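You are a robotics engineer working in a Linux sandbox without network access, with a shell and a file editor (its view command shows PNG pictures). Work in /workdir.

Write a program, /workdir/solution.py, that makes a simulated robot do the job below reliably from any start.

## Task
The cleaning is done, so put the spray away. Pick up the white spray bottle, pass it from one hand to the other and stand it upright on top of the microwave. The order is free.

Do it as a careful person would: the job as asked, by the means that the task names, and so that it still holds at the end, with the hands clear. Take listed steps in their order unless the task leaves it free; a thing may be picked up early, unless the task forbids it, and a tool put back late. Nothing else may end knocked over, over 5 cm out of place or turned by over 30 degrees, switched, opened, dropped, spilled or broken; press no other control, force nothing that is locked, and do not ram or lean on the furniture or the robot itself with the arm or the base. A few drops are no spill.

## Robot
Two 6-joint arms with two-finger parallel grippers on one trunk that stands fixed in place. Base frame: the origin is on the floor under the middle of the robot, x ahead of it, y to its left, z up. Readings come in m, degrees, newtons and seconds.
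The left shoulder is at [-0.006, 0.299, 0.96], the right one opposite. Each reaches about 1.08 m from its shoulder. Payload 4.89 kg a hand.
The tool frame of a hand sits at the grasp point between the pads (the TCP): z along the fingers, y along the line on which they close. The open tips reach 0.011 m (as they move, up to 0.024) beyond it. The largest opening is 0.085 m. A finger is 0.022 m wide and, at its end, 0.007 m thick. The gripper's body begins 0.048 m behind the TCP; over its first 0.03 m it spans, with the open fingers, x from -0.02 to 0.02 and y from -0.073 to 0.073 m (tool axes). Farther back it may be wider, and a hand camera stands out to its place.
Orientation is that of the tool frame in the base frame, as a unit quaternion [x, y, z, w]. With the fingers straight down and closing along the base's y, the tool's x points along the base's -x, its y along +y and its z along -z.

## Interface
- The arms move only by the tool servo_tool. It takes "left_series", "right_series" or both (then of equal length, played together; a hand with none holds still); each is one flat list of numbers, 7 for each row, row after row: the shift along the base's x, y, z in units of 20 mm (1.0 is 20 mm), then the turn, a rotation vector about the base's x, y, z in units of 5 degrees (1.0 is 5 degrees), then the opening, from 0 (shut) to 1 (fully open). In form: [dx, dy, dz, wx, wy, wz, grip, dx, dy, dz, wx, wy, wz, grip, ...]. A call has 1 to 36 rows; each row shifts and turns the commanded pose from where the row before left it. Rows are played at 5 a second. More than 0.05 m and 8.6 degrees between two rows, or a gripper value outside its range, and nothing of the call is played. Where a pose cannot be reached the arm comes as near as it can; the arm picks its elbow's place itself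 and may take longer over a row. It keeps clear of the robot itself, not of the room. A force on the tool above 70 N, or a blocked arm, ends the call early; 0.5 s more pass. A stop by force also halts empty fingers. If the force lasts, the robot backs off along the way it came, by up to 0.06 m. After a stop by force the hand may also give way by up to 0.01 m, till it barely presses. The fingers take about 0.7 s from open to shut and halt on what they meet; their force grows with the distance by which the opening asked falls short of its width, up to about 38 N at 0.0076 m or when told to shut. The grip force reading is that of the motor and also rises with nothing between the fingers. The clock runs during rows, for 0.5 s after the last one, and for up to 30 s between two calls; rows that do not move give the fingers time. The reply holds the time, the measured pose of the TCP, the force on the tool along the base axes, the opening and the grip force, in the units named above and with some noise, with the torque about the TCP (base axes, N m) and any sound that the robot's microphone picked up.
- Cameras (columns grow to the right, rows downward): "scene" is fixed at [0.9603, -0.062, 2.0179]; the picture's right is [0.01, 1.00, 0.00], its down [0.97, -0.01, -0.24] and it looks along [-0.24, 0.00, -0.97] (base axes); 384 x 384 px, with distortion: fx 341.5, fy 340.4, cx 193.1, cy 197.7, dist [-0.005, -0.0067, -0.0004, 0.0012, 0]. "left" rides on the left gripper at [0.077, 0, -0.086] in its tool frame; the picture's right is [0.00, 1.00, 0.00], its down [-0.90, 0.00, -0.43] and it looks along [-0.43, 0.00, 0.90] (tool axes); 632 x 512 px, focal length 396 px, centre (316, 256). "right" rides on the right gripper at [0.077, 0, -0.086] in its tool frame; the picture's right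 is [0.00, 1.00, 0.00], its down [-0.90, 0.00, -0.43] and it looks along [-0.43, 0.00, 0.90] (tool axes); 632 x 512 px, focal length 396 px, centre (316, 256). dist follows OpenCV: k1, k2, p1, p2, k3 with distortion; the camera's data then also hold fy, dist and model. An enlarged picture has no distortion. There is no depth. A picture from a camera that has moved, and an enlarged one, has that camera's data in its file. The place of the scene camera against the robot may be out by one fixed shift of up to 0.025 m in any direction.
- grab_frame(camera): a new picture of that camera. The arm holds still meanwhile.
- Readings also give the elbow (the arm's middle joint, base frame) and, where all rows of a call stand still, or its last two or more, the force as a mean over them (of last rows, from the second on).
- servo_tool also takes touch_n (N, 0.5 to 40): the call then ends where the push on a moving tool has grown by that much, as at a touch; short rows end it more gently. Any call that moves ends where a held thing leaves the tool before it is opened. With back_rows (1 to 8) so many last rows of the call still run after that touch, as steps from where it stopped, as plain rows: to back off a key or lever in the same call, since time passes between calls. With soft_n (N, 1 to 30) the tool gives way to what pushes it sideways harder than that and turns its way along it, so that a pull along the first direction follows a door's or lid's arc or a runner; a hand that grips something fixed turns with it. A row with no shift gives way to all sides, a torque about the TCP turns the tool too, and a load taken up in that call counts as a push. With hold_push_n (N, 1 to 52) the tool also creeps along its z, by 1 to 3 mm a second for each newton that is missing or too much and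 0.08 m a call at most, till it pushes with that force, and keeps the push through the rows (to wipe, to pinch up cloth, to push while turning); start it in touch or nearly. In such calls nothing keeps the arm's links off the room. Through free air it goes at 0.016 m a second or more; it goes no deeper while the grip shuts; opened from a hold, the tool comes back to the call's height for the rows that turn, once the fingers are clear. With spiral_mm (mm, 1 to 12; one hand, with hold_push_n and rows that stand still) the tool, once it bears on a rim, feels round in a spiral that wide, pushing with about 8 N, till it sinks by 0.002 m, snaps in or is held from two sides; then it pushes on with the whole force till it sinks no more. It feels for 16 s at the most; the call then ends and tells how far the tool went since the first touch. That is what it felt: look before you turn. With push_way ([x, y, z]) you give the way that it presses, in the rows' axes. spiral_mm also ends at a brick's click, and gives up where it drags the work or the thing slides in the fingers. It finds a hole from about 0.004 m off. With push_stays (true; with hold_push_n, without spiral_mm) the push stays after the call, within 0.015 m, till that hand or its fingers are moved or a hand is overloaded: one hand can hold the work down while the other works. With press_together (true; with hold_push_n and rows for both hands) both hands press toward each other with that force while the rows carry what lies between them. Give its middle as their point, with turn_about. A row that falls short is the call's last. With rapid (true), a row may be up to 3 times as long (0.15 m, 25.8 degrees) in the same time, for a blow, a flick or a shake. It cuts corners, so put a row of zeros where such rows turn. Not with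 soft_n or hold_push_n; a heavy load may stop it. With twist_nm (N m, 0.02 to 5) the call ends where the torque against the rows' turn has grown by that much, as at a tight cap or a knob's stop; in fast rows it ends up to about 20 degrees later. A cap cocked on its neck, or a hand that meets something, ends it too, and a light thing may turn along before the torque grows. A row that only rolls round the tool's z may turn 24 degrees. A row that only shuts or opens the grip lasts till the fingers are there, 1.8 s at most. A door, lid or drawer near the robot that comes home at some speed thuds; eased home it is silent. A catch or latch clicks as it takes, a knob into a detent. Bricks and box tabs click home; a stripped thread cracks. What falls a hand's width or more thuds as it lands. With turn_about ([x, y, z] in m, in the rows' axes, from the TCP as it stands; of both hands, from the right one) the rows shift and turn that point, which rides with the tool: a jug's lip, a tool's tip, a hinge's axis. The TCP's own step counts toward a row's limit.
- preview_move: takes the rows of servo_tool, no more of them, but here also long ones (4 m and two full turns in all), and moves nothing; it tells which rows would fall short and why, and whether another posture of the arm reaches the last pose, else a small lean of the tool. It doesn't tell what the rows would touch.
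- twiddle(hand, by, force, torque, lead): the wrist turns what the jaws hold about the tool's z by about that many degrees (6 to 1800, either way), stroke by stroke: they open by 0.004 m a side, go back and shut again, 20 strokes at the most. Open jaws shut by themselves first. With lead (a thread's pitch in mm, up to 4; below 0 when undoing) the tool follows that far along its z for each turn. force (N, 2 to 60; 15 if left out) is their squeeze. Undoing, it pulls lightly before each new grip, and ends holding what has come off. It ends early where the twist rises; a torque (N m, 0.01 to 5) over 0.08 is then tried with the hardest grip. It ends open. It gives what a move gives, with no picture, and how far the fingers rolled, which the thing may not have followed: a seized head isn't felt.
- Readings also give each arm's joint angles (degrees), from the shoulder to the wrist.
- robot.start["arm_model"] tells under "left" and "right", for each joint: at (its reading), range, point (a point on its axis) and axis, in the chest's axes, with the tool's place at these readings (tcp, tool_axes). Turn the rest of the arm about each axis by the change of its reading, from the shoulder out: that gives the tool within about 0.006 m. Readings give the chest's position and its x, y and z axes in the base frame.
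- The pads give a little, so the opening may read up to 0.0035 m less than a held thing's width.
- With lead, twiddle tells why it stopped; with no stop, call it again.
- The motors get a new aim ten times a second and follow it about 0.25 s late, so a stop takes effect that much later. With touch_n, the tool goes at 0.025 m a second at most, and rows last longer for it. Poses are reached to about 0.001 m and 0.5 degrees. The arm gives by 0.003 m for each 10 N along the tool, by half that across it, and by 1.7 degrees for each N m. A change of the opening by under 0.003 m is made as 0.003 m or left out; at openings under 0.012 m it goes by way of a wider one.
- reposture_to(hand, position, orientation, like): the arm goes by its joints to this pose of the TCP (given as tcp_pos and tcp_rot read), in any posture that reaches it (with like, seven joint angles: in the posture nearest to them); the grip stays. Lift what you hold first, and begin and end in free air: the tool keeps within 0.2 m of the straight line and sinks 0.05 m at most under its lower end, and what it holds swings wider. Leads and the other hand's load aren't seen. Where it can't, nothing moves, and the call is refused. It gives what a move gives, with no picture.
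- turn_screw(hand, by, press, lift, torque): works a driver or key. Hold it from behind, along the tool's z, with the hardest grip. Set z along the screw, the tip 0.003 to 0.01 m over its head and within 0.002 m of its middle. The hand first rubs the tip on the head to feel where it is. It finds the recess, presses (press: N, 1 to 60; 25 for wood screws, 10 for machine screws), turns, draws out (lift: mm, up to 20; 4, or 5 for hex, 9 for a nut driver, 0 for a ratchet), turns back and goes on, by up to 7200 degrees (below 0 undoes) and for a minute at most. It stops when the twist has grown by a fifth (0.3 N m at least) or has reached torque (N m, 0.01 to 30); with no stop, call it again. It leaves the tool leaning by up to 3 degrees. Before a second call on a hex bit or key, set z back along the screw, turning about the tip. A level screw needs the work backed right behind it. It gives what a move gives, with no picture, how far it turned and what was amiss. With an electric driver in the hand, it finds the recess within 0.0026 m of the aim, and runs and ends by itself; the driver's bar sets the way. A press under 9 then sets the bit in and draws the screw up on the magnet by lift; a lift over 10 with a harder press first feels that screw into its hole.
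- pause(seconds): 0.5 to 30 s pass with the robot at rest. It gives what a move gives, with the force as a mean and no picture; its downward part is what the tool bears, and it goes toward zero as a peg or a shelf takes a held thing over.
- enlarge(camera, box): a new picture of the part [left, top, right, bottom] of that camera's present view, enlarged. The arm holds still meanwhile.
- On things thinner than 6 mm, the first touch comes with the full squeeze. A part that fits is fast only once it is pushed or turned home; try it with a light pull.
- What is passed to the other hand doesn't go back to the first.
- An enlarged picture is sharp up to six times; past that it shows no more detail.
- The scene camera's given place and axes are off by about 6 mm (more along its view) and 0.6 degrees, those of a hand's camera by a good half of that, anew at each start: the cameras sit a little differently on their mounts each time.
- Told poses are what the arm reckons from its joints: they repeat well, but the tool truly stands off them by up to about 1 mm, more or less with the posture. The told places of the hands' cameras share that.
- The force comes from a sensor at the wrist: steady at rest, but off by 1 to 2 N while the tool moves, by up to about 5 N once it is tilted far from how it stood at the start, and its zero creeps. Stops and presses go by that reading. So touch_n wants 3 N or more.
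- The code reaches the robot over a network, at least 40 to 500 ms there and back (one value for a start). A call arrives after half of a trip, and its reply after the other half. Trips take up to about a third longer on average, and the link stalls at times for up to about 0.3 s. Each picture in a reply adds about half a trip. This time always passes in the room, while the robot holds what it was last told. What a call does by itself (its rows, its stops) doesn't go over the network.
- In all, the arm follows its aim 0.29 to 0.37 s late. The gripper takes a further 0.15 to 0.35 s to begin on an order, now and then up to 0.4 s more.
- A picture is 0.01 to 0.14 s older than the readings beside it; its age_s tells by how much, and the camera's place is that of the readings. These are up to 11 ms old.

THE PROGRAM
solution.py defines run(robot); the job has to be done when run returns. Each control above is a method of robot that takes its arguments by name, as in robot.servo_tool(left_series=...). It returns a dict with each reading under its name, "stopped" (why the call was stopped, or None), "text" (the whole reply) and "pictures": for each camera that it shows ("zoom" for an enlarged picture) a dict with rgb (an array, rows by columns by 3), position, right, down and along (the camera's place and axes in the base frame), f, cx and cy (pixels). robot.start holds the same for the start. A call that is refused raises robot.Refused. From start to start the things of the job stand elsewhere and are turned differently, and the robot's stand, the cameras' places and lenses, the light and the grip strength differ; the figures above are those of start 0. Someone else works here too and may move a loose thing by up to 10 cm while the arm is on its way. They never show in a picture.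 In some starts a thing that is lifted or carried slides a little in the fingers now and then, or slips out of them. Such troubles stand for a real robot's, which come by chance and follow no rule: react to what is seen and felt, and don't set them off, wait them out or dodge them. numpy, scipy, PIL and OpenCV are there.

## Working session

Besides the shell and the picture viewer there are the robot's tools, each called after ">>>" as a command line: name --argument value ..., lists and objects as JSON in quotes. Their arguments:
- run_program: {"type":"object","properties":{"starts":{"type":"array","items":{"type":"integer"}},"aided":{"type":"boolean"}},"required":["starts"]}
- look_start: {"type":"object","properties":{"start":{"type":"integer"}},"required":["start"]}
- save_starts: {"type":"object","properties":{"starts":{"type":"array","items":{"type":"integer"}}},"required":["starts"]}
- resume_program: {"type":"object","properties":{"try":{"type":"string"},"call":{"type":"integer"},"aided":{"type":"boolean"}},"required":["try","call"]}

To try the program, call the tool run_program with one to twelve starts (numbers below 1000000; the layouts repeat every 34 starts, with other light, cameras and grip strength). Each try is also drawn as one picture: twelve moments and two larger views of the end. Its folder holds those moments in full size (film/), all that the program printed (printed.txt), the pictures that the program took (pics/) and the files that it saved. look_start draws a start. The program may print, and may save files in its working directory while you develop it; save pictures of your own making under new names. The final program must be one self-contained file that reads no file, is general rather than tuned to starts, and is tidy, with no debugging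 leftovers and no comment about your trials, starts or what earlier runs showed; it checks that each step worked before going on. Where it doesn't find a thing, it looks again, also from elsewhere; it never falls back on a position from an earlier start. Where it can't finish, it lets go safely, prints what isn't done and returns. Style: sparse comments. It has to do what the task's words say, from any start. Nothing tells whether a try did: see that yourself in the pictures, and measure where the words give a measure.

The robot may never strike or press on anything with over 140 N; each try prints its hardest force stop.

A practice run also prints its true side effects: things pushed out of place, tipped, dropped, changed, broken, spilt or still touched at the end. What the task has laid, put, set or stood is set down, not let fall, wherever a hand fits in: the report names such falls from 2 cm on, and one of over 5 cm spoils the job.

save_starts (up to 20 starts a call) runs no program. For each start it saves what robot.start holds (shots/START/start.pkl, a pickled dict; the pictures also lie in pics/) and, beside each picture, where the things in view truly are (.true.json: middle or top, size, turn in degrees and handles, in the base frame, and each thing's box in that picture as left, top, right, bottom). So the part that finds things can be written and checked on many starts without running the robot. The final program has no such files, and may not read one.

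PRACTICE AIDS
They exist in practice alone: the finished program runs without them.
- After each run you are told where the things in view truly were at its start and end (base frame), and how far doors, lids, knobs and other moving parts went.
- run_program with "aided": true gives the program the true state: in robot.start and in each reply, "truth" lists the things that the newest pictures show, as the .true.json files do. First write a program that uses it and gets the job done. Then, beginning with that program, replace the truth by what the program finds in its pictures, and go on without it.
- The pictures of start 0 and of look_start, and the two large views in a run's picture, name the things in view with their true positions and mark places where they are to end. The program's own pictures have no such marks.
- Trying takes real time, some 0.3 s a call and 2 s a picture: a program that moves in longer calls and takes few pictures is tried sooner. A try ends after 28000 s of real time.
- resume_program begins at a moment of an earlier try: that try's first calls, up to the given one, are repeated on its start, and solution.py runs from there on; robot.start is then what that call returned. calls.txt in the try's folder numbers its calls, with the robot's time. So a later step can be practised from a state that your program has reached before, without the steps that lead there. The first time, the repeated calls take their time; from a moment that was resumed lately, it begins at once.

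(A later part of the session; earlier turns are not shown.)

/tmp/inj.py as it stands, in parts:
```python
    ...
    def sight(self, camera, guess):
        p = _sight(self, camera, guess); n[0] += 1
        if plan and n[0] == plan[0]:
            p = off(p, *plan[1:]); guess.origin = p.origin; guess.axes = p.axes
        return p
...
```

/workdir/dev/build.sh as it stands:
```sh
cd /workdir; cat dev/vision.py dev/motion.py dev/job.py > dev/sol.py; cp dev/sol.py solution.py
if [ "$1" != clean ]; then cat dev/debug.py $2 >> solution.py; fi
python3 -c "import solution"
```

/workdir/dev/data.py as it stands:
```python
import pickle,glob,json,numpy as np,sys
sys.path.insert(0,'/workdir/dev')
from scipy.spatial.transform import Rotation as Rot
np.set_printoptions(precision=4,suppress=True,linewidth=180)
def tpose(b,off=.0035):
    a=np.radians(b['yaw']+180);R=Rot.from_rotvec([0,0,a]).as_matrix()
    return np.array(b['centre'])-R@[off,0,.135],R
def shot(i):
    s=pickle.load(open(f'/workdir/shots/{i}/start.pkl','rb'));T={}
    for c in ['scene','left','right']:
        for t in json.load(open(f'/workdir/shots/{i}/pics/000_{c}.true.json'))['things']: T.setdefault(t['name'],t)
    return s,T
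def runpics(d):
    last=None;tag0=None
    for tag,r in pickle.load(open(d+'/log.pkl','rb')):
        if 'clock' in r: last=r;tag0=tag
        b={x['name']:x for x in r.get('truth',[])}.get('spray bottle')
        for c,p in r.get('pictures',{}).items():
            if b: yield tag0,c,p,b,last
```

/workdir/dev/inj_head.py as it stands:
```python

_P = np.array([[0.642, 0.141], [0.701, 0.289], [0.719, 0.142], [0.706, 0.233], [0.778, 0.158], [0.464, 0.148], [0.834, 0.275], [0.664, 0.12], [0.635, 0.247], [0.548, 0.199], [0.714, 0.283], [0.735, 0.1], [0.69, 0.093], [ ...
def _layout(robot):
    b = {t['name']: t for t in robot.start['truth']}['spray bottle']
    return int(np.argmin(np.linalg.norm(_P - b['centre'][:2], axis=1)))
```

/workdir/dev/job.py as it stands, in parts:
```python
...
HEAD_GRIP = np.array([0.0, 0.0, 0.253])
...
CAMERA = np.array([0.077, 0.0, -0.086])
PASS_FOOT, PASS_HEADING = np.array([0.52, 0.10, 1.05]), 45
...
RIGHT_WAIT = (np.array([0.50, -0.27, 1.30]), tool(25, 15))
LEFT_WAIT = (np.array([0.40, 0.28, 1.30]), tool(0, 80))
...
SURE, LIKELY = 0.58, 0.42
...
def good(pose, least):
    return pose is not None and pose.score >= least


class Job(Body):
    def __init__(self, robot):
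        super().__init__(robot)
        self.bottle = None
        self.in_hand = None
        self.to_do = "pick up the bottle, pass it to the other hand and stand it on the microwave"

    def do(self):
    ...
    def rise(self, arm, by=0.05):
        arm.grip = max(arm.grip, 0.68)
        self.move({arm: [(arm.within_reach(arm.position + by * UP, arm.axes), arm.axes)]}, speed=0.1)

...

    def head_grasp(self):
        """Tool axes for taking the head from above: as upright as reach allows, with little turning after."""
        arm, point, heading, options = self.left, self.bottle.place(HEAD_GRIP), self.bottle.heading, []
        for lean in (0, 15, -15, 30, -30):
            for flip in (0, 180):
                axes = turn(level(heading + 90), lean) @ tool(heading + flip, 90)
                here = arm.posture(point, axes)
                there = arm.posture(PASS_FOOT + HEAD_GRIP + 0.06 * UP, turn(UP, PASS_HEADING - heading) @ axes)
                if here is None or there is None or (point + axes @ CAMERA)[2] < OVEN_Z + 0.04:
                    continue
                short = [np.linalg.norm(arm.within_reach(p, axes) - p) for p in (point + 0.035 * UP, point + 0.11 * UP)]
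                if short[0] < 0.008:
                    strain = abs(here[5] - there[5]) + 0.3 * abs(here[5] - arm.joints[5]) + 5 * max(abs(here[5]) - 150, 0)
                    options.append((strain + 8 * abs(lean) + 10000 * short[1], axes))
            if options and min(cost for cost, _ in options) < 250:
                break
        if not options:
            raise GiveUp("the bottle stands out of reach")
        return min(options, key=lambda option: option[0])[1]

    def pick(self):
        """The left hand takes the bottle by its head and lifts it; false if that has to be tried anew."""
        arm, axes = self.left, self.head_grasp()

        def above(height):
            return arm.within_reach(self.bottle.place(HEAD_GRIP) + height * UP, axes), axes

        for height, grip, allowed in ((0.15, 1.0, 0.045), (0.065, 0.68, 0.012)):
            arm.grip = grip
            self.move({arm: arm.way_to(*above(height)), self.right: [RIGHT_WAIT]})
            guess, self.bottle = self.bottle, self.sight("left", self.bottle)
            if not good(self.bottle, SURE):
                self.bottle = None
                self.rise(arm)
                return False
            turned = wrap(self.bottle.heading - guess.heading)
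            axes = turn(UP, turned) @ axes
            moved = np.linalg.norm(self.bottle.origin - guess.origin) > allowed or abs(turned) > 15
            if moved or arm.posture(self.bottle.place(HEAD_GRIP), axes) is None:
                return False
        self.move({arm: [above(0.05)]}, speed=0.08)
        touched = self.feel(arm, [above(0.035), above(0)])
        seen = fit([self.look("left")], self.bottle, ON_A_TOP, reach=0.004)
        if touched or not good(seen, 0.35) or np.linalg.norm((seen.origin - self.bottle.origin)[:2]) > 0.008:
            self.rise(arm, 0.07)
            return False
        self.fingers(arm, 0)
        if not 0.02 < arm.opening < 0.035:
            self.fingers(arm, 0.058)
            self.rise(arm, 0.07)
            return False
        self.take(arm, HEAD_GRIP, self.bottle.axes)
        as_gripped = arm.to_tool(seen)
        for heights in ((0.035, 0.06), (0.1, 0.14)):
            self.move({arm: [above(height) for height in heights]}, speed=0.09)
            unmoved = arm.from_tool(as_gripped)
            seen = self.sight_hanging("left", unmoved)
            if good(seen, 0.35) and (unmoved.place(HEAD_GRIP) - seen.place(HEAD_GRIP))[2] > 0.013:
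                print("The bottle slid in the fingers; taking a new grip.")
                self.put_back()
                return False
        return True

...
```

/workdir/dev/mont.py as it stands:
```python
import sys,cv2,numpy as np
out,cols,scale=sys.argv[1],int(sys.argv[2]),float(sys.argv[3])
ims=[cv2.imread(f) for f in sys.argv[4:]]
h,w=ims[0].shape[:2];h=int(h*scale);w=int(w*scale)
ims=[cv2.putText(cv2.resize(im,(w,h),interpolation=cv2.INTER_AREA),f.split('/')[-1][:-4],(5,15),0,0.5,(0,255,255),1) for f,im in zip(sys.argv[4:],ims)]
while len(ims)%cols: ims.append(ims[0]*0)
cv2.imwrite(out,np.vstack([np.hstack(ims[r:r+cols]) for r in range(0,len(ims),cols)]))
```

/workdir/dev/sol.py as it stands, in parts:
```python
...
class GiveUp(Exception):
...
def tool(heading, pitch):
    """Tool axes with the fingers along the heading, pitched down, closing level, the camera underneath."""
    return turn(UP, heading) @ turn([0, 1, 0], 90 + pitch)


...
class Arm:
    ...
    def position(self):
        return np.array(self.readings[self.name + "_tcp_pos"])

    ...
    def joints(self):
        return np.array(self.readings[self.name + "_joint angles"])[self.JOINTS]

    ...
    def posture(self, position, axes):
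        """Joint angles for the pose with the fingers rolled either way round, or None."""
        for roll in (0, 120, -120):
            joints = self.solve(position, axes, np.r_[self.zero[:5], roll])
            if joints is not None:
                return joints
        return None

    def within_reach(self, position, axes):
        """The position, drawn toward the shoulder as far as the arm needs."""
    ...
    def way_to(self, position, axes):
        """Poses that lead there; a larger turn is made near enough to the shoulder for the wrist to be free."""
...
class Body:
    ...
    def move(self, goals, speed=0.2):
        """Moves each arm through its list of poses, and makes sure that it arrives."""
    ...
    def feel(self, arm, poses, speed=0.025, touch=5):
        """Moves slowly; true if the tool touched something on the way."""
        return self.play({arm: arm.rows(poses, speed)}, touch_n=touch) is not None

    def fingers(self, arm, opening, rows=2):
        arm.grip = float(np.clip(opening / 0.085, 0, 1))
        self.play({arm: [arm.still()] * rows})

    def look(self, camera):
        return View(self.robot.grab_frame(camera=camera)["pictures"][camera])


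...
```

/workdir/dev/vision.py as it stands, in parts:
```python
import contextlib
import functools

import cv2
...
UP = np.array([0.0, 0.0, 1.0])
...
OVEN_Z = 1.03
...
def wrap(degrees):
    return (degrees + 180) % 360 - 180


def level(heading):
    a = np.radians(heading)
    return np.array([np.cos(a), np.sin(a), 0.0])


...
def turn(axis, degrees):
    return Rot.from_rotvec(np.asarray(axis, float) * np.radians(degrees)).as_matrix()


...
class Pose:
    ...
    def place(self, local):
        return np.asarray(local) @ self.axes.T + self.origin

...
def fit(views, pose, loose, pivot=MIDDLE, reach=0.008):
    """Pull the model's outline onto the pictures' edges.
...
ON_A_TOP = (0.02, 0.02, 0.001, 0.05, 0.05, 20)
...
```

```bash
cd /workdir; python3 - <<'E'
p='dev/job.py'; s=open(p).read()
a=s.index("    def head_grasp(self):")
b=s.index("        seen = fit([self.look(\"left\")], self.bottle, ON_A_TOP, reach=0.004)")
s=s[:a]+'''    def head_grasp(self):
        """A way to take the head from above, with its tool axes: as upright as reach allows, with little turning."""
        arm, point, heading, options = self.left, self.bottle.place(HEAD_GRIP), self.bottle.heading, []
        for lean, flip in itertools.product((0, 15, -15, 30, -30), (0, 180)):
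            if flip == 0 and any(cost < 250 for cost, _, _ in options):
                break
            axes = turn(level(heading + 90), lean) @ tool(heading + flip, 90)
            here = arm.posture(point, axes)
            there = arm.posture(PASS_FOOT + HEAD_GRIP + 0.06 * UP, turn(UP, PASS_HEADING - heading) @ axes)
            if here is None or there is None or (point + axes @ CAMERA)[2] < OVEN_Z + 0.04:
                continue
            short = [np.linalg.norm(arm.within_reach(p, axes) - p) for p in (point + 0.035 * UP, point + 0.11 * UP)]
            if short[0] < 0.008:
                strain = abs(here[5] - there[5]) + 0.3 * abs(here[5] - arm.joints[5]) + 5 * max(abs(here[5]) - 150, 0)
                cost = strain + 8 * abs(lean) + 10000 * short[1] + 300 * self.blind.count((lean, flip))
                options.append((cost, (lean, flip), axes))
        if not options:
            raise GiveUp("the bottle stands out of reach")
        return min(options)[1:]

    def pick(self):
        """The left hand takes the bottle by its head and lifts it; false if that has to be tried anew."""
        arm, (grasp, axes) = self.left, self.head_grasp()

        def at(back=0.0, up=0.0):
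            return arm.within_reach(self.bottle.place(HEAD_GRIP) - back * axes[:, 2] + up * UP, axes), axes

        for back, grip, allowed in ((0.15, 1.0, 0.045), (0.065, 0.68, 0.012)):
            arm.grip = grip
            self.move({arm: arm.way_to(*at(back)), self.right: [RIGHT_WAIT]})
            guess, self.bottle = self.bottle, self.sight("left", self.bottle)
            if not good(self.bottle, SURE):
                self.bottle = None
                self.blind.append(grasp)
                self.rise(arm)
                return False
            turned = wrap(self.bottle.heading - guess.heading)
            axes = turn(UP, turned) @ axes
            moved = np.linalg.norm(self.bottle.origin - guess.origin) > allowed or abs(turned) > 15
            if moved or arm.posture(self.bottle.place(HEAD_GRIP), axes) is None:
                return False
        self.move({arm: [at(0.052)]}, speed=0.08)
        touched = self.feel(arm, [at(0.035), at(0)])
'''+s[b:]
s=s.replace("[above(height) for height in heights]","[at(up=height) for height in heights]")
s=s.replace("        self.in_hand = None\n","        self.in_hand = None\n        self.blind = []\n")
open(p,'w').write(s)
p='dev/vision.py'; s=open(p).read()
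s=s.replace("import functools","import functools\nimport itertools")
open(p,'w').write(s)
E
cat > dev/inj2.py <<'E'
_grasp, _run2, _hang, _oven, _find = Job.head_grasp, run, Job.sight_hanging, find_oven, find_standing
def run(robot):
    global find_oven
    k = _layout(robot)
    lean = {13: (30, 180), 11: (-30, 0), 10: (30, 0)}.get(k)
    def grasp(self):
        if lean: return lean, turn(level(self.bottle.heading + 90), lean[0]) @ tool(self.bottle.heading + lean[1], 90)
        return _grasp(self)
    def hang(self, camera, guess):
        p = _hang(self, camera, guess)
        if k == 0 and camera == 'right': p.score = 0
        if k in (2, 3, 5, 7) and camera == 'left' and self.left.position[2] > (1.05 if k in (2, 7) else 1.12):
            self.holder = None; self.fingers(self.left, 0.04); self.rise(self.left); self.move({self.left: self.left.way_to(*LEFT_WAIT)}); self.look('scene'); raise GiveUp('test')
        if k in (8, 9) and camera == 'right':
            self.holder = None; self.fingers(self.left, 0.04, 8); self.move({self.left: self.left.way_to(*LEFT_WAIT)}); self.look('scene'); raise GiveUp('test')
        return p
    def oven(view):
        p = _oven(view)
        if k == 1: p.origin[:2] = 0.55, -0.45
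        return p
    Job.head_grasp, Job.sight_hanging, find_oven = grasp, hang, oven
    _run2(robot)
E
cat dev/inj_head.py dev/inj2.py > /tmp/inj.py; sh dev/build.sh debug /tmp/inj.py; cd dev; python3 dry.py 8
```

```text
22 4 [0.908 0.087] r0.933 68  stand it on the microwave (the bottle stands out of reach). 
1 of 272
```

>>> run_program --starts '[13,11,0,1,2,3,5,8,9]' --aided true

```text
start 13: the program ran to its end; ended at 60 s after 26 calls; force stops 0; side effects: none; picture: runs/014_start13/film.png
truly, at the start (base frame, m): spray bottle middle [0.711, 0.353, 0.895], turned 25.0 degrees; microwave top top [0.85, -0.186, 1.03], turned -135.0 degrees; microwave power dial middle [0.581, -0.162, 0.954], turned to 180.0 degrees (shut 0.0, open 180.0)
truly, at the end (base frame, m): spray bottle middle [0.857, -0.172, 1.165], turned -163.0 degrees; microwave top top [0.85, -0.186, 1.03], turned -135.0 degrees; spray bottle trigger middle [0.892, -0.161, 1.255], turned to -0.0 degrees (shut 0.0, open 20.0); microwave power dial middle [0.581, -0.162, 0.954], turned to 180.0 degrees (shut 0.0, open 180.0); microwave timer dial middle [0.581, -0.162, 0.857], turned to 0.0 degrees (shut 0.0, open 300.0); microwave door middle [0.763, -0.019, 0.901], turned to 0.0 degrees (shut 0.0, open 100.0)
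truly, parts that move: microwave power dial turns from 0 (shut) to 180 (open) degrees: 180 at the start, 180 to 180 on the way, 180 at the end; spray bottle trigger turns from 0 (shut) to 20 (open) degrees: -0 at the start, -0 to -0 on the way, -0 at the end; lunch box lid turns from 0 (shut) to 105 (open) degrees: -0 at the start, -0 to -0 on the way, -0 at the end; microwave door turns from 0 (shut) to 100 (open) degrees: 0 at the start, 0 to 0 on the way, 0 at the end; microwave timer dial turns from 0 (shut) to 300 (open) degrees: 0 at the start, 0 to 0 on the way, 0 at the end
Done: the bottle was passed between the hands and stands on the microwave.

start 11: the program ran to its end; ended at 193 s after 82 calls; force stops 0; side effects: none; picture: runs/014_start11/film.png
truly, at the start (base frame, m): spray bottle middle [0.735, 0.1, 0.895], turned -113.0 degrees; microwave top top [0.815, -0.221, 1.03], turned -135.0 degrees; microwave power dial middle [0.546, -0.197, 0.954], turned to 180.0 degrees (shut 0.0, open 180.0); microwave timer dial middle [0.546, -0.197, 0.857], turned to 0.0 degrees (shut 0.0, open 300.0)
truly, at the end (base frame, m): spray bottle middle [0.735, 0.1, 0.895], turned -113.0 degrees; microwave top top [0.815, -0.221, 1.03], turned -135.0 degrees; microwave door middle [0.728, -0.054, 0.901], turned to 0.0 degrees (shut 0.0, open 100.0); microwave power dial middle [0.546, -0.197, 0.954], turned to 180.0 degrees (shut 0.0, open 180.0); lunch box lid middle [0.895, 0.236, 0.827], turned to -0.0 degrees (shut 0.0, open 105.0); microwave timer dial middle [0.546, -0.197, 0.857], turned to 0.0 degrees (shut 0.0, open 300.0); lunch box middle [0.897, 0.234, 0.781], turned -135.0 degrees
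truly, parts that move: microwave power dial turns from 0 (shut) to 180 (open) degrees: 180 at the start, 180 to 180 on the way, 180 at the end; microwave timer dial turns from 0 (shut) to 300 (open) degrees: 0 at the start, 0 to 0 on the way, 0 at the end; spray bottle trigger turns from 0 (shut) to 20 (open) degrees: -0 at the start, -0 to -0 on the way, -0 at the end; microwave door turns from 0 (shut) to 100 (open) degrees: 0 at the start, 0 to 0 on the way, 0 at the end; microwave turntable turns from 0 (shut) to 90 (open) degrees: 0 at the start, 0 to 0 on the way, 0 at the end; lunch box lid turns from 0 (shut) to 105 (open) degrees: -0 at the start, -0 to -0 on the way, -0 at the end
Not done: pick up the bottle, pass it to the other hand and stand it on the microwave (the hand gets no sound hold of the bottle).

start 0: the program ran to its end; ended at 71 s after 28 calls; force stops 0; side effects: spray is still touched; picture: runs/014_start0/film.png
truly, at the start (base frame, m): spray bottle middle [0.642, 0.141, 0.895], turned -96.0 degrees; microwave top top [0.886, -0.221, 1.03], turned -135.0 degrees; microwave power dial middle [0.617, -0.197, 0.954], turned to 180.0 degrees (shut 0.0, open 180.0); spray bottle trigger middle [0.646, 0.178, 0.985], turned to -0.0 degrees (shut 0.0, open 20.0)
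truly, at the end (base frame, m): spray bottle middle [0.642, 0.141, 0.895], turned -97.0 degrees; microwave top top [0.886, -0.221, 1.03], turned -135.0 degrees; mug middle [0.566, 0.008, 0.807], turned -135.0 degrees; microwave door middle [0.798, -0.054, 0.901], turned to 0.0 degrees (shut 0.0, open 100.0); lunch box lid middle [0.883, 0.258, 0.827], turned to -0.0 degrees (shut 0.0, open 105.0); microwave power dial middle [0.617, -0.197, 0.954], turned to 180.0 degrees (shut 0.0, open 180.0); lunch box middle [0.884, 0.256, 0.781], turned -135.0 degrees
truly, parts that move: microwave power dial turns from 0 (shut) to 180 (open) degrees: 180 at the start, 180 to 180 on the way, 180 at the end; spray bottle trigger turns from 0 (shut) to 20 (open) degrees: -0 at the start, -0 to -0 on the way, -0 at the end; microwave door turns from 0 (shut) to 100 (open) degrees: 0 at the start, 0 to 0 on the way, 0 at the end; lunch box lid turns from 0 (shut) to 105 (open) degrees: -0 at the start, -0 to -0 on the way, -0 at the end; microwave timer dial turns from 0 (shut) to 300 (open) degrees: 0 at the start, 0 to 0 on the way, 0 at the end
Not done: pick up the bottle, pass it to the other hand and stand it on the microwave (the second hand gets no hold of the bottle).

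start 1: the program ran to its end; ended at 91 s after 29 calls; force stops 0; side effects: spray is still touched; picture: runs/014_start1/film.png
truly, at the start (base frame, m): spray bottle middle [0.701, 0.289, 0.895], turned 125.0 degrees; microwave top top [0.85, -0.186, 1.03], turned -135.0 degrees; microwave power dial middle [0.581, -0.162, 0.954], turned to 180.0 degrees (shut 0.0, open 180.0)
truly, at the end (base frame, m): spray bottle middle [0.7, 0.301, 0.943], turned -136.0 degrees; microwave top top [0.85, -0.186, 1.03], turned -135.0 degrees; lunch box lid middle [0.971, 0.231, 0.827], turned to -0.0 degrees (shut 0.0, open 105.0); microwave door middle [0.763, -0.019, 0.901], turned to -0.0 degrees (shut 0.0, open 100.0); lunch box middle [0.973, 0.229, 0.781], turned -135.0 degrees; mug middle [0.686, -0.024, 0.807], turned -126.0 degrees
truly, parts that move: microwave power dial turns from 0 (shut) to 180 (open) degrees: 180 at the start, 180 to 180 on the way, 180 at the end; spray bottle trigger turns from 0 (shut) to 20 (open) degrees: -0 at the start, -0 to -0 on the way, -0 at the end; microwave door turns from 0 (shut) to 100 (open) degrees: 0 at the start, 0 to 0 on the way, -0 at the end; lunch box lid turns from 0 (shut) to 105 (open) degrees: -0 at the start, -0 to -0 on the way, -0 at the end; microwave timer dial turns from 0 (shut) to 300 (open) degrees: 0 at the start, 0 to 0 on the way, 0 at the end
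Not done: stand the bottle on the microwave (the bottle finds no top to stand on).

start 2: the program ran to its end; ended at 27 s after 14 calls; force stops 0; side effects: spray tipped; spray was dropped, not set down; spray bottle was let fall 9 cm into its place; picture: runs/014_start2/film.png
truly, at the start (base frame, m): spray bottle middle [0.719, 0.142, 0.895], turned -166.0 degrees; microwave top top [0.85, -0.256, 1.03], turned -135.0 degrees; microwave power dial middle [0.581, -0.232, 0.954], turned to 180.0 degrees (shut 0.0, open 180.0)
truly, at the end (base frame, m): spray bottle middle [0.683, 0.043, 0.832], turned -177.0 degrees; microwave top top [0.85, -0.256, 1.03], turned -135.0 degrees; microwave power dial middle [0.581, -0.232, 0.954], turned to 180.0 degrees (shut 0.0, open 180.0)
truly, parts that move: microwave power dial turns from 0 (shut) to 180 (open) degrees: 180 at the start, 180 to 180 on the way, 180 at the end; spray bottle trigger turns from 0 (shut) to 20 (open) degrees: -0 at the start, -0 to -0 on the way, -0 at the end; microwave door turns from 0 (shut) to 100 (open) degrees: 0 at the start, 0 to 0 on the way, -0 at the end; lunch box lid turns from 0 (shut) to 105 (open) degrees: -0 at the start, -0 to -0 on the way, -0 at the end; microwave timer dial turns from 0 (shut) to 300 (open) degrees: 0 at the start, 0 to 0 on the way, 0 at the end; microwave turntable turns from 0 (shut) to 90 (open) degrees: 0 at the start, 0 to 0 on the way, 0 at the end
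Not done: pick up the bottle, pass it to the other hand and stand it on the microwave (test).

start 3: the program ran to its end; ended at 34 s after 16 calls; force stops 0; side effects: spray tipped; spray was dropped, not set down; spray bottle was let fall 22 cm into its place; picture: runs/014_start3/film.png
truly, at the start (base frame, m): spray bottle middle [0.706, 0.233, 0.895], turned -32.0 degrees; microwave top top [0.886, -0.221, 1.03], turned -135.0 degrees; microwave power dial middle [0.617, -0.197, 0.954], turned to 180.0 degrees (shut 0.0, open 180.0)
truly, at the end (base frame, m): spray bottle middle [0.682, 0.074, 0.788], turned -5.0 degrees; microwave top top [0.886, -0.221, 1.03], turned -135.0 degrees; microwave power dial middle [0.617, -0.197, 0.954], turned to 180.0 degrees (shut 0.0, open 180.0)
truly, parts that move: microwave power dial turns from 0 (shut) to 180 (open) degrees: 180 at the start, 180 to 180 on the way, 180 at the end; microwave door turns from 0 (shut) to 100 (open) degrees: 0 at the start, 0 to 0 on the way, -0 at the end; lunch box lid turns from 0 (shut) to 105 (open) degrees: -0 at the start, -0 to -0 on the way, -0 at the end
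Not done: pick up the bottle, pass it to the other hand and stand it on the microwave (test).

start 5: the program ran to its end; ended at 33 s after 16 calls; force stops 0; side effects: spray tipped; spray on the floor; spray was dropped, not set down; picture: runs/014_start5/film.png
truly, at the start (base frame, m): spray bottle middle [0.464, 0.148, 0.895], turned 47.0 degrees; microwave top top [0.815, -0.221, 1.03], turned -135.0 degrees; spray bottle trigger middle [0.439, 0.121, 0.985], turned to -0.0 degrees (shut 0.0, open 20.0); microwave power dial middle [0.546, -0.197, 0.954], turned to 180.0 degrees (shut 0.0, open 180.0); microwave timer dial middle [0.546, -0.197, 0.857], turned to 0.0 degrees (shut 0.0, open 300.0)
truly, at the end (base frame, m): spray bottle middle [0.622, 0.463, 0.027], turned 113.0 degrees; microwave top top [0.815, -0.221, 1.03], turned -135.0 degrees; microwave power dial middle [0.546, -0.197, 0.954], turned to 180.0 degrees (shut 0.0, open 180.0)
truly, parts that move: spray bottle trigger turns from 0 (shut) to 20 (open) degrees: -0 at the start, -0 to -0 on the way, -0 at the end; microwave power dial turns from 0 (shut) to 180 (open) degrees: 180 at the start, 180 to 180 on the way, 180 at the end; microwave timer dial turns from 0 (shut) to 300 (open) degrees: 0 at the start, 0 to 0 on the way, 0 at the end; microwave door turns from 0 (shut) to 100 (open) degrees: 0 at the start, 0 to 0 on the way, 0 at the end
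Not done: pick up the bottle, pass it to the other hand and stand it on the microwave (test).

start 8: the program ran to its end; ended at 77 s after 44 calls; force stops 0; side effects: spray tipped; spray on the floor; spray was dropped, not set down; picture: runs/014_start8/film.png
truly, at the start (base frame, m): spray bottle middle [0.635, 0.247, 0.895], turned 136.0 degrees; microwave top top [0.85, -0.186, 1.03], turned -135.0 degrees; microwave power dial middle [0.581, -0.162, 0.954], turned to 180.0 degrees (shut 0.0, open 180.0); spray bottle trigger middle [0.662, 0.222, 0.985], turned to -0.0 degrees (shut 0.0, open 20.0)
truly, at the end (base frame, m): spray bottle middle [0.43, 0.75, 0.027], turned -147.0 degrees; microwave top top [0.85, -0.186, 1.03], turned -135.0 degrees; microwave power dial middle [0.581, -0.162, 0.954], turned to 180.0 degrees (shut 0.0, open 180.0); microwave timer dial middle [0.581, -0.162, 0.857], turned to 0.0 degrees (shut 0.0, open 300.0)
truly, parts that move: microwave power dial turns from 0 (shut) to 180 (open) degrees: 180 at the start, 180 to 180 on the way, 180 at the end; spray bottle trigger turns from 0 (shut) to 20 (open) degrees: -0 at the start, -0 to -0 on the way, -0 at the end; microwave door turns from 0 (shut) to 100 (open) degrees: 0 at the start, 0 to 0 on the way, 0 at the end; lunch box lid turns from 0 (shut) to 105 (open) degrees: -0 at the start, -0 to -0 on the way, -0 at the end; microwave timer dial turns from 0 (shut) to 300 (open) degrees: 0 at the start, 0 to 0 on the way, 0 at the end
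The bottle slid in the fingers; taking a new grip.
The bottle slipped out; looking for it again.
Not done: pick up the bottle, pass it to the other hand and stand it on the microwave (test).

start 9: the program ran to its end; ended at 37 s after 18 calls; force stops 0; side effects: spray tipped; spray was dropped, not set down; picture: runs/014_start9/film.png
truly, at the start (base frame, m): spray bottle middle [0.548, 0.199, 0.895], turned -82.0 degrees; microwave top top [0.815, -0.221, 1.03], turned -135.0 degrees; spray bottle trigger middle [0.543, 0.235, 0.985], turned to -0.0 degrees (shut 0.0, open 20.0); microwave power dial middle [0.546, -0.197, 0.954], turned to 180.0 degrees (shut 0.0, open 180.0)
truly, at the end (base frame, m): spray bottle middle [0.341, -0.108, 0.787], turned 123.0 degrees; microwave top top [0.815, -0.221, 1.03], turned -135.0 degrees; microwave power dial middle [0.546, -0.197, 0.954], turned to 180.0 degrees (shut 0.0, open 180.0)
truly, parts that move: spray bottle trigger turns from 0 (shut) to 20 (open) degrees: -0 at the start, -0 to -0 on the way, -0 at the end; microwave power dial turns from 0 (shut) to 180 (open) degrees: 180 at the start, 180 to 180 on the way, 180 at the end; microwave door turns from 0 (shut) to 100 (open) degrees: 0 at the start, 0 to 0 on the way, 0 at the end; lunch box lid turns from 0 (shut) to 105 (open) degrees: -0 at the start, -0 to -0 on the way, -0 at the end; microwave timer dial turns from 0 (shut) to 300 (open) degrees: 0 at the start, 0 to 0 on the way, 0 at the end
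Not done: pick up the bottle, pass it to the other hand and stand it on the microwave (test).
```

```bash
cd /workdir; cat > dev/show.py <<'E'
import sys
d,a,b=sys.argv[1],int(sys.argv[2]),int(sys.argv[3]);cur=[];out=[]
for l in list(open('/workdir/runs/'+d+'/trace.txt'))+['']:
    if l.startswith('    fit'): cur.append(l.strip())
    elif not l.startswith('    '):
        if cur: out.append('   '+max(cur));cur=[]
        out.append(l.strip()[:int(sys.argv[4]) if len(sys.argv)>4 else 85])
print(d);print('\n'.join(out[a:b]))
E
python3 dev/show.py 014_start11 0 12; python3 dev/show.py 014_start0 -7 -1; python3 dev/show.py 014_start1 -8 -1 230; ls runs/014_start11/pics | head -14 | grep png; python3 dev/mont.py /tmp/m.png 3 0.8 runs/014_start11/pics/00[3-9]_left.png runs/014_start0/film/11* runs/014_start1/film/11*
```

```text
014_start11
   fit 0.75 [0.7145 0.1048 0.7602] h66.5 t0.0
pick/move 8.2  ([0.6845, 0.0363, 1.1429], [-0.8, 0.5, 0.2], 0.0853) ([0.5002, -0.2706
pick/sight/look {'camera': 'left'}
   fit 0.85 [0.7365 0.096  0.7584] h67.4 t0.0
pick/move 11.8  ([0.7236, 0.066, 1.07], [-0.5, 0.3, 0.4], 0.0584) ([0.4996, -0.2701, 
pick/sight/look {'camera': 'left'}
   fit 0.53 [0.738  0.1002 0.7576] h67.1 t0.0
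pick/rise/move 14.8  ([0.7236, 0.0655, 1.1198], [-0.4, 0.3, -0.6], 0.0584) ([0.4996, 
locate_bottle/move 18.7  ([0.3996, 0.2805, 1.3005], [-0.4, -0.8, -0.3], 0.0853) ([0.4
locate_bottle/look {'camera': 'scene'}
   fit 0.76 [0.7145 0.1048 0.7602] h66.6 t0.0
pick/move 24.7  ([0.6853, 0.036, 1.1417], [-0.9, 1.0, 0.1], 0.0853) ([0.5002, -0.2702
014_start0
let_go/put_back/lower/feel 62.1 stopped in row 24 (left hand): the force on the tool 
let_go/put_back/lower/feel 63.8 stopped in row 4 (left hand): the force on the tool c
let_go/put_back/lower/feel 65.7 stopped in row 4 (left hand): the force on the tool c
let_go/lower/feel 67.4 stopped in row 4 (left hand): the force on the tool changed by
let_go/lower/feel 69.2 stopped in row 4 (left hand): the force on the tool changed by
let_go/lower/feel 71.0 stopped in row 4 (left hand): the force on the tool changed by
014_start1
let_go/put_back/lower/feel 71.9  ([0.5799, 0.2507, 1.3591], [1.1, 0.4, -2.2], 0.0853) ([0.6976, 0.2918, 1.0259], [0.7, -1.0, -9.1], 0.03)
let_go/put_back/lower/feel 75.0 stopped in row 8 (right hand): the arm was blocked (forearm on somethi ([0.5797, 0.2507, 1.3592], [1.3, 0.3, -1.8], 0.0853) ([0.692, 0.2953, 1.0227], [0.3, -1.1, -8.9], 0.03)
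let_go/put_back/lower/feel 78.3 stopped in row 9 (right hand): the arm was blocked (forearm on somethi ([0.5798, 0.2507, 1.3592], [1.5, 0.2, -2.2], 0.0853) ([0.6914, 0.2953, 1.0236], [-0.2, -0.5, -9.5], 0.03)
let_go/put_back/lower/feel 81.3 stopped in row 9 (right hand): the arm was blocked (forearm on somethi ([0.5797, 0.2507, 1.3592], [1.3, 0.2, -1.9], 0.0853) ([0.6948, 0.2932, 1.0167], [0.9, -0.8, -10.5], 0.03)
let_go/lower/feel 84.4 stopped in row 8 (right hand): the arm was blocked (forearm on somethi ([0.5797, 0.2507, 1.3592], [1.1, 0.5, -2.7], 0.0853) ([0.6919, 0.2995, 1.0192], [0.3, -0.6, -9.2], 0.03)
let_go/lower/feel 87.8 stopped in row 9 (right hand): the arm was blocked (forearm on somethi ([0.5799, 0.2507, 1.3591], [1.4, 0.1, -2.1], 0.0853) ([0.6916, 0.2991, 1.0191], [0.5, -1.0, -9.4], 0.03)
let_go/lower/feel 90.5 stopped in row 10 (right hand): the arm was blocked (forearm on someth ([0.5801, 0.2508, 1.3587], [1.2, 1.0, -1.8], 0.0853) ([0.6967, 0.297, 1.0001], [0.6, -1.0, -9.1], 0.03)
000_left.png
000_right.png
000_scene.png
003_left.png
005_left.png
009_scene.png
012_left.png
```

View /tmp/m.png

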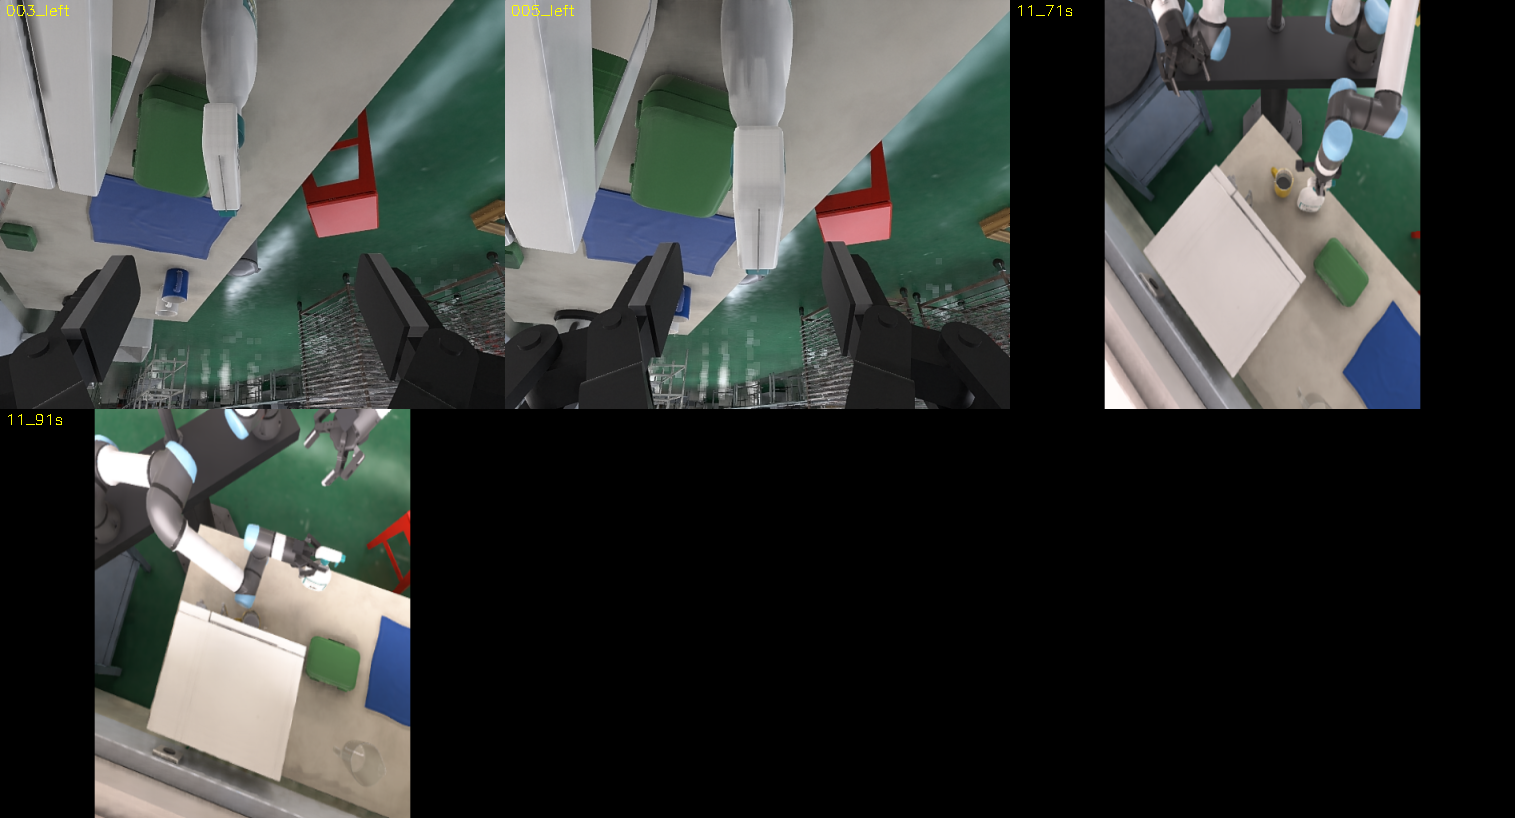

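```bash
cd /workdir; cat > /tmp/f.py <<'E'
import sys;sys.path.insert(0,'/workdir/dev')
from data import *
import sol as S
L=pickle.load(open('runs/014_start0/log.pkl','rb'))
for t,r in L[-9:]:
    if 'clock' in r: print(t,r['left_tcp_pos'],r['left_contact_force'],r['left_opening'],(r['stopped'] or '')[:0])
print(L[-1][1]['stopped'])
def pts(start,r,h='right'):
    rd=dict(start);rd.update(r);a=S.Arm(h,rd)
    spin,shift,P,H=np.eye(3),np.zeros(3),[],[]
    steps=Rot.from_rotvec(a.hinges*np.radians(a.joints-a.zero)[:,None]).as_matrix()
    for p,hh,st in zip(a.points,a.hinges,steps):
        P.append(spin@p+shift);H.append(spin@hh);shift,spin=shift+spin@(p-st@p),spin@st
    return np.array(P),np.array(H),a
L=pickle.load(open('runs/014_start1/log.pkl','rb'))
P,H,a=pts(L[0][1],L[-5][1]);print('blocked',a.position,a.joints,L[-5][1]['right_elbow']);print(np.c_[P,H].round(3))
for d in ('012_start203','012_start202','012_start204'):
    L=pickle.load(open('runs/%s/log.pkl'%d,'rb'))
    r=[r for t,r in L if t.endswith('release/move')][0]
    P,H,a=pts(L[0][1],r);print(d,a.position,a.joints,r['right_elbow']);print(np.c_[P,H][2:5].round(3))
D=[]
for d in glob.glob('runs/01[1-4]*'):
    L=[(t,r) for t,r in pickle.load(open(d+'/log.pkl','rb')) if 'clock' in r]
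    for (t0,r0),(t,r) in zip(L,L[1:]):
        if t.endswith('lower/feel') and not t0.endswith('feel'):
            h='right' if 'set_down' in t else 'left'
            D.append((h,round(r[h+'_contact_force'][2]-r0[h+'_contact_force'][2],1)))
print([v for h,v in sorted(D) if h=='left'],[v for h,v in sorted(D) if h=='right'])
E
python3 /tmp/f.py
```

```text
hand_over/move [0.5203, 0.1, 1.3035] [0.2, 0.4, -7.9] 0.024 
let_go/put_back/move [0.6411, 0.136, 1.303] [-0.2, -0.1, -7.9] 0.024 
let_go/put_back/lower/feel [0.641, 0.1354, 1.1282] [0.2, -0.1, -8.0] 0.024 
let_go/put_back/lower/feel [0.6415, 0.1353, 1.0215] [0.2, -0.4, -5.7] 0.024 
let_go/put_back/lower/feel [0.6409, 0.1352, 1.0215] [0.5, -0.4, -5.4] 0.024 
let_go/put_back/lower/feel [0.6413, 0.1355, 1.0217] [0.4, -0.5, -5.7] 0.024 
let_go/lower/feel [0.6415, 0.1352, 1.0217] [0.0, -0.5, -5.5] 0.024 
let_go/lower/feel [0.641, 0.1351, 1.0217] [0.4, -0.2, -5.4] 0.024 
let_go/lower/feel [0.6413, 0.1356, 1.0218] [0.2, -0.3, -5.3] 0.024 
stopped in row 4 (left hand): the force on the tool changed by as much as was asked; the commanded pose now lies on the row's line, as far along as the tool got
blocked [0.6914 0.2953 1.0236] [ 38.8  64.1  61.3 216.6  83.2  -0.1] [0.3539, -0.175, 1.1459]
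[[ 0.06  -0.42   0.96   0.     0.     1.   ]
 [-0.026 -0.312  0.96  -0.627  0.779  0.   ]
 [ 0.354 -0.175  1.146 -0.627  0.779  0.   ]
 [ 0.603  0.025  0.919  0.627 -0.779 -0.   ]
 [ 0.523  0.124  0.919  0.016  0.013 -1.   ]
 [ 0.592  0.194  1.021  0.7    0.714  0.021]]
012_start203 [ 0.8028 -0.2147  1.2196] [ -1.3  26.2  98.  213.9  68.7  -0.4] [0.248, -0.4169, 1.3412]
[[ 0.248 -0.417  1.341  0.023  1.    -0.   ]
 [ 0.572 -0.425  1.121 -0.023 -1.    -0.   ]
 [ 0.575 -0.298  1.121 -0.005  0.    -1.   ]]
012_start202 [ 0.849  -0.2464  1.2146] [ -4.5  31.5  90.8 212.5  65.4  -0.1] [0.282, -0.43, 1.3231]
[[ 0.282 -0.431  1.323  0.078  0.997  0.   ]
 [ 0.612 -0.457  1.113 -0.078 -0.997  0.   ]
 [ 0.622 -0.33   1.113  0.004 -0.    -1.   ]]
012_start204 [ 0.8876 -0.2205  1.2214] [ -1.8  36.1  81.7 208.   67.9   0.1] [0.3101, -0.421, 1.3041]
[[ 0.31  -0.421  1.303  0.031  1.    -0.   ]
 [ 0.657 -0.432  1.121 -0.031 -1.     0.   ]
 [ 0.661 -0.305  1.121  0.003 -0.    -1.   ]]
[-0.2, -0.1, -0.1, 2.4, 2.5, 2.9] [0.5, 3.5, 3.6, 3.7, 3.7, 3.8, 3.8, 3.8, 3.8, 3.9, 4.0, 4.0, 4.1, 4.2, 4.3, 4.3, 4.3, 4.4, 4.4, 4.5, 4.7, 4.7, 4.7, 4.8, 4.8, 4.9, 4.9, 5.0, 5.4, 6.0]
```

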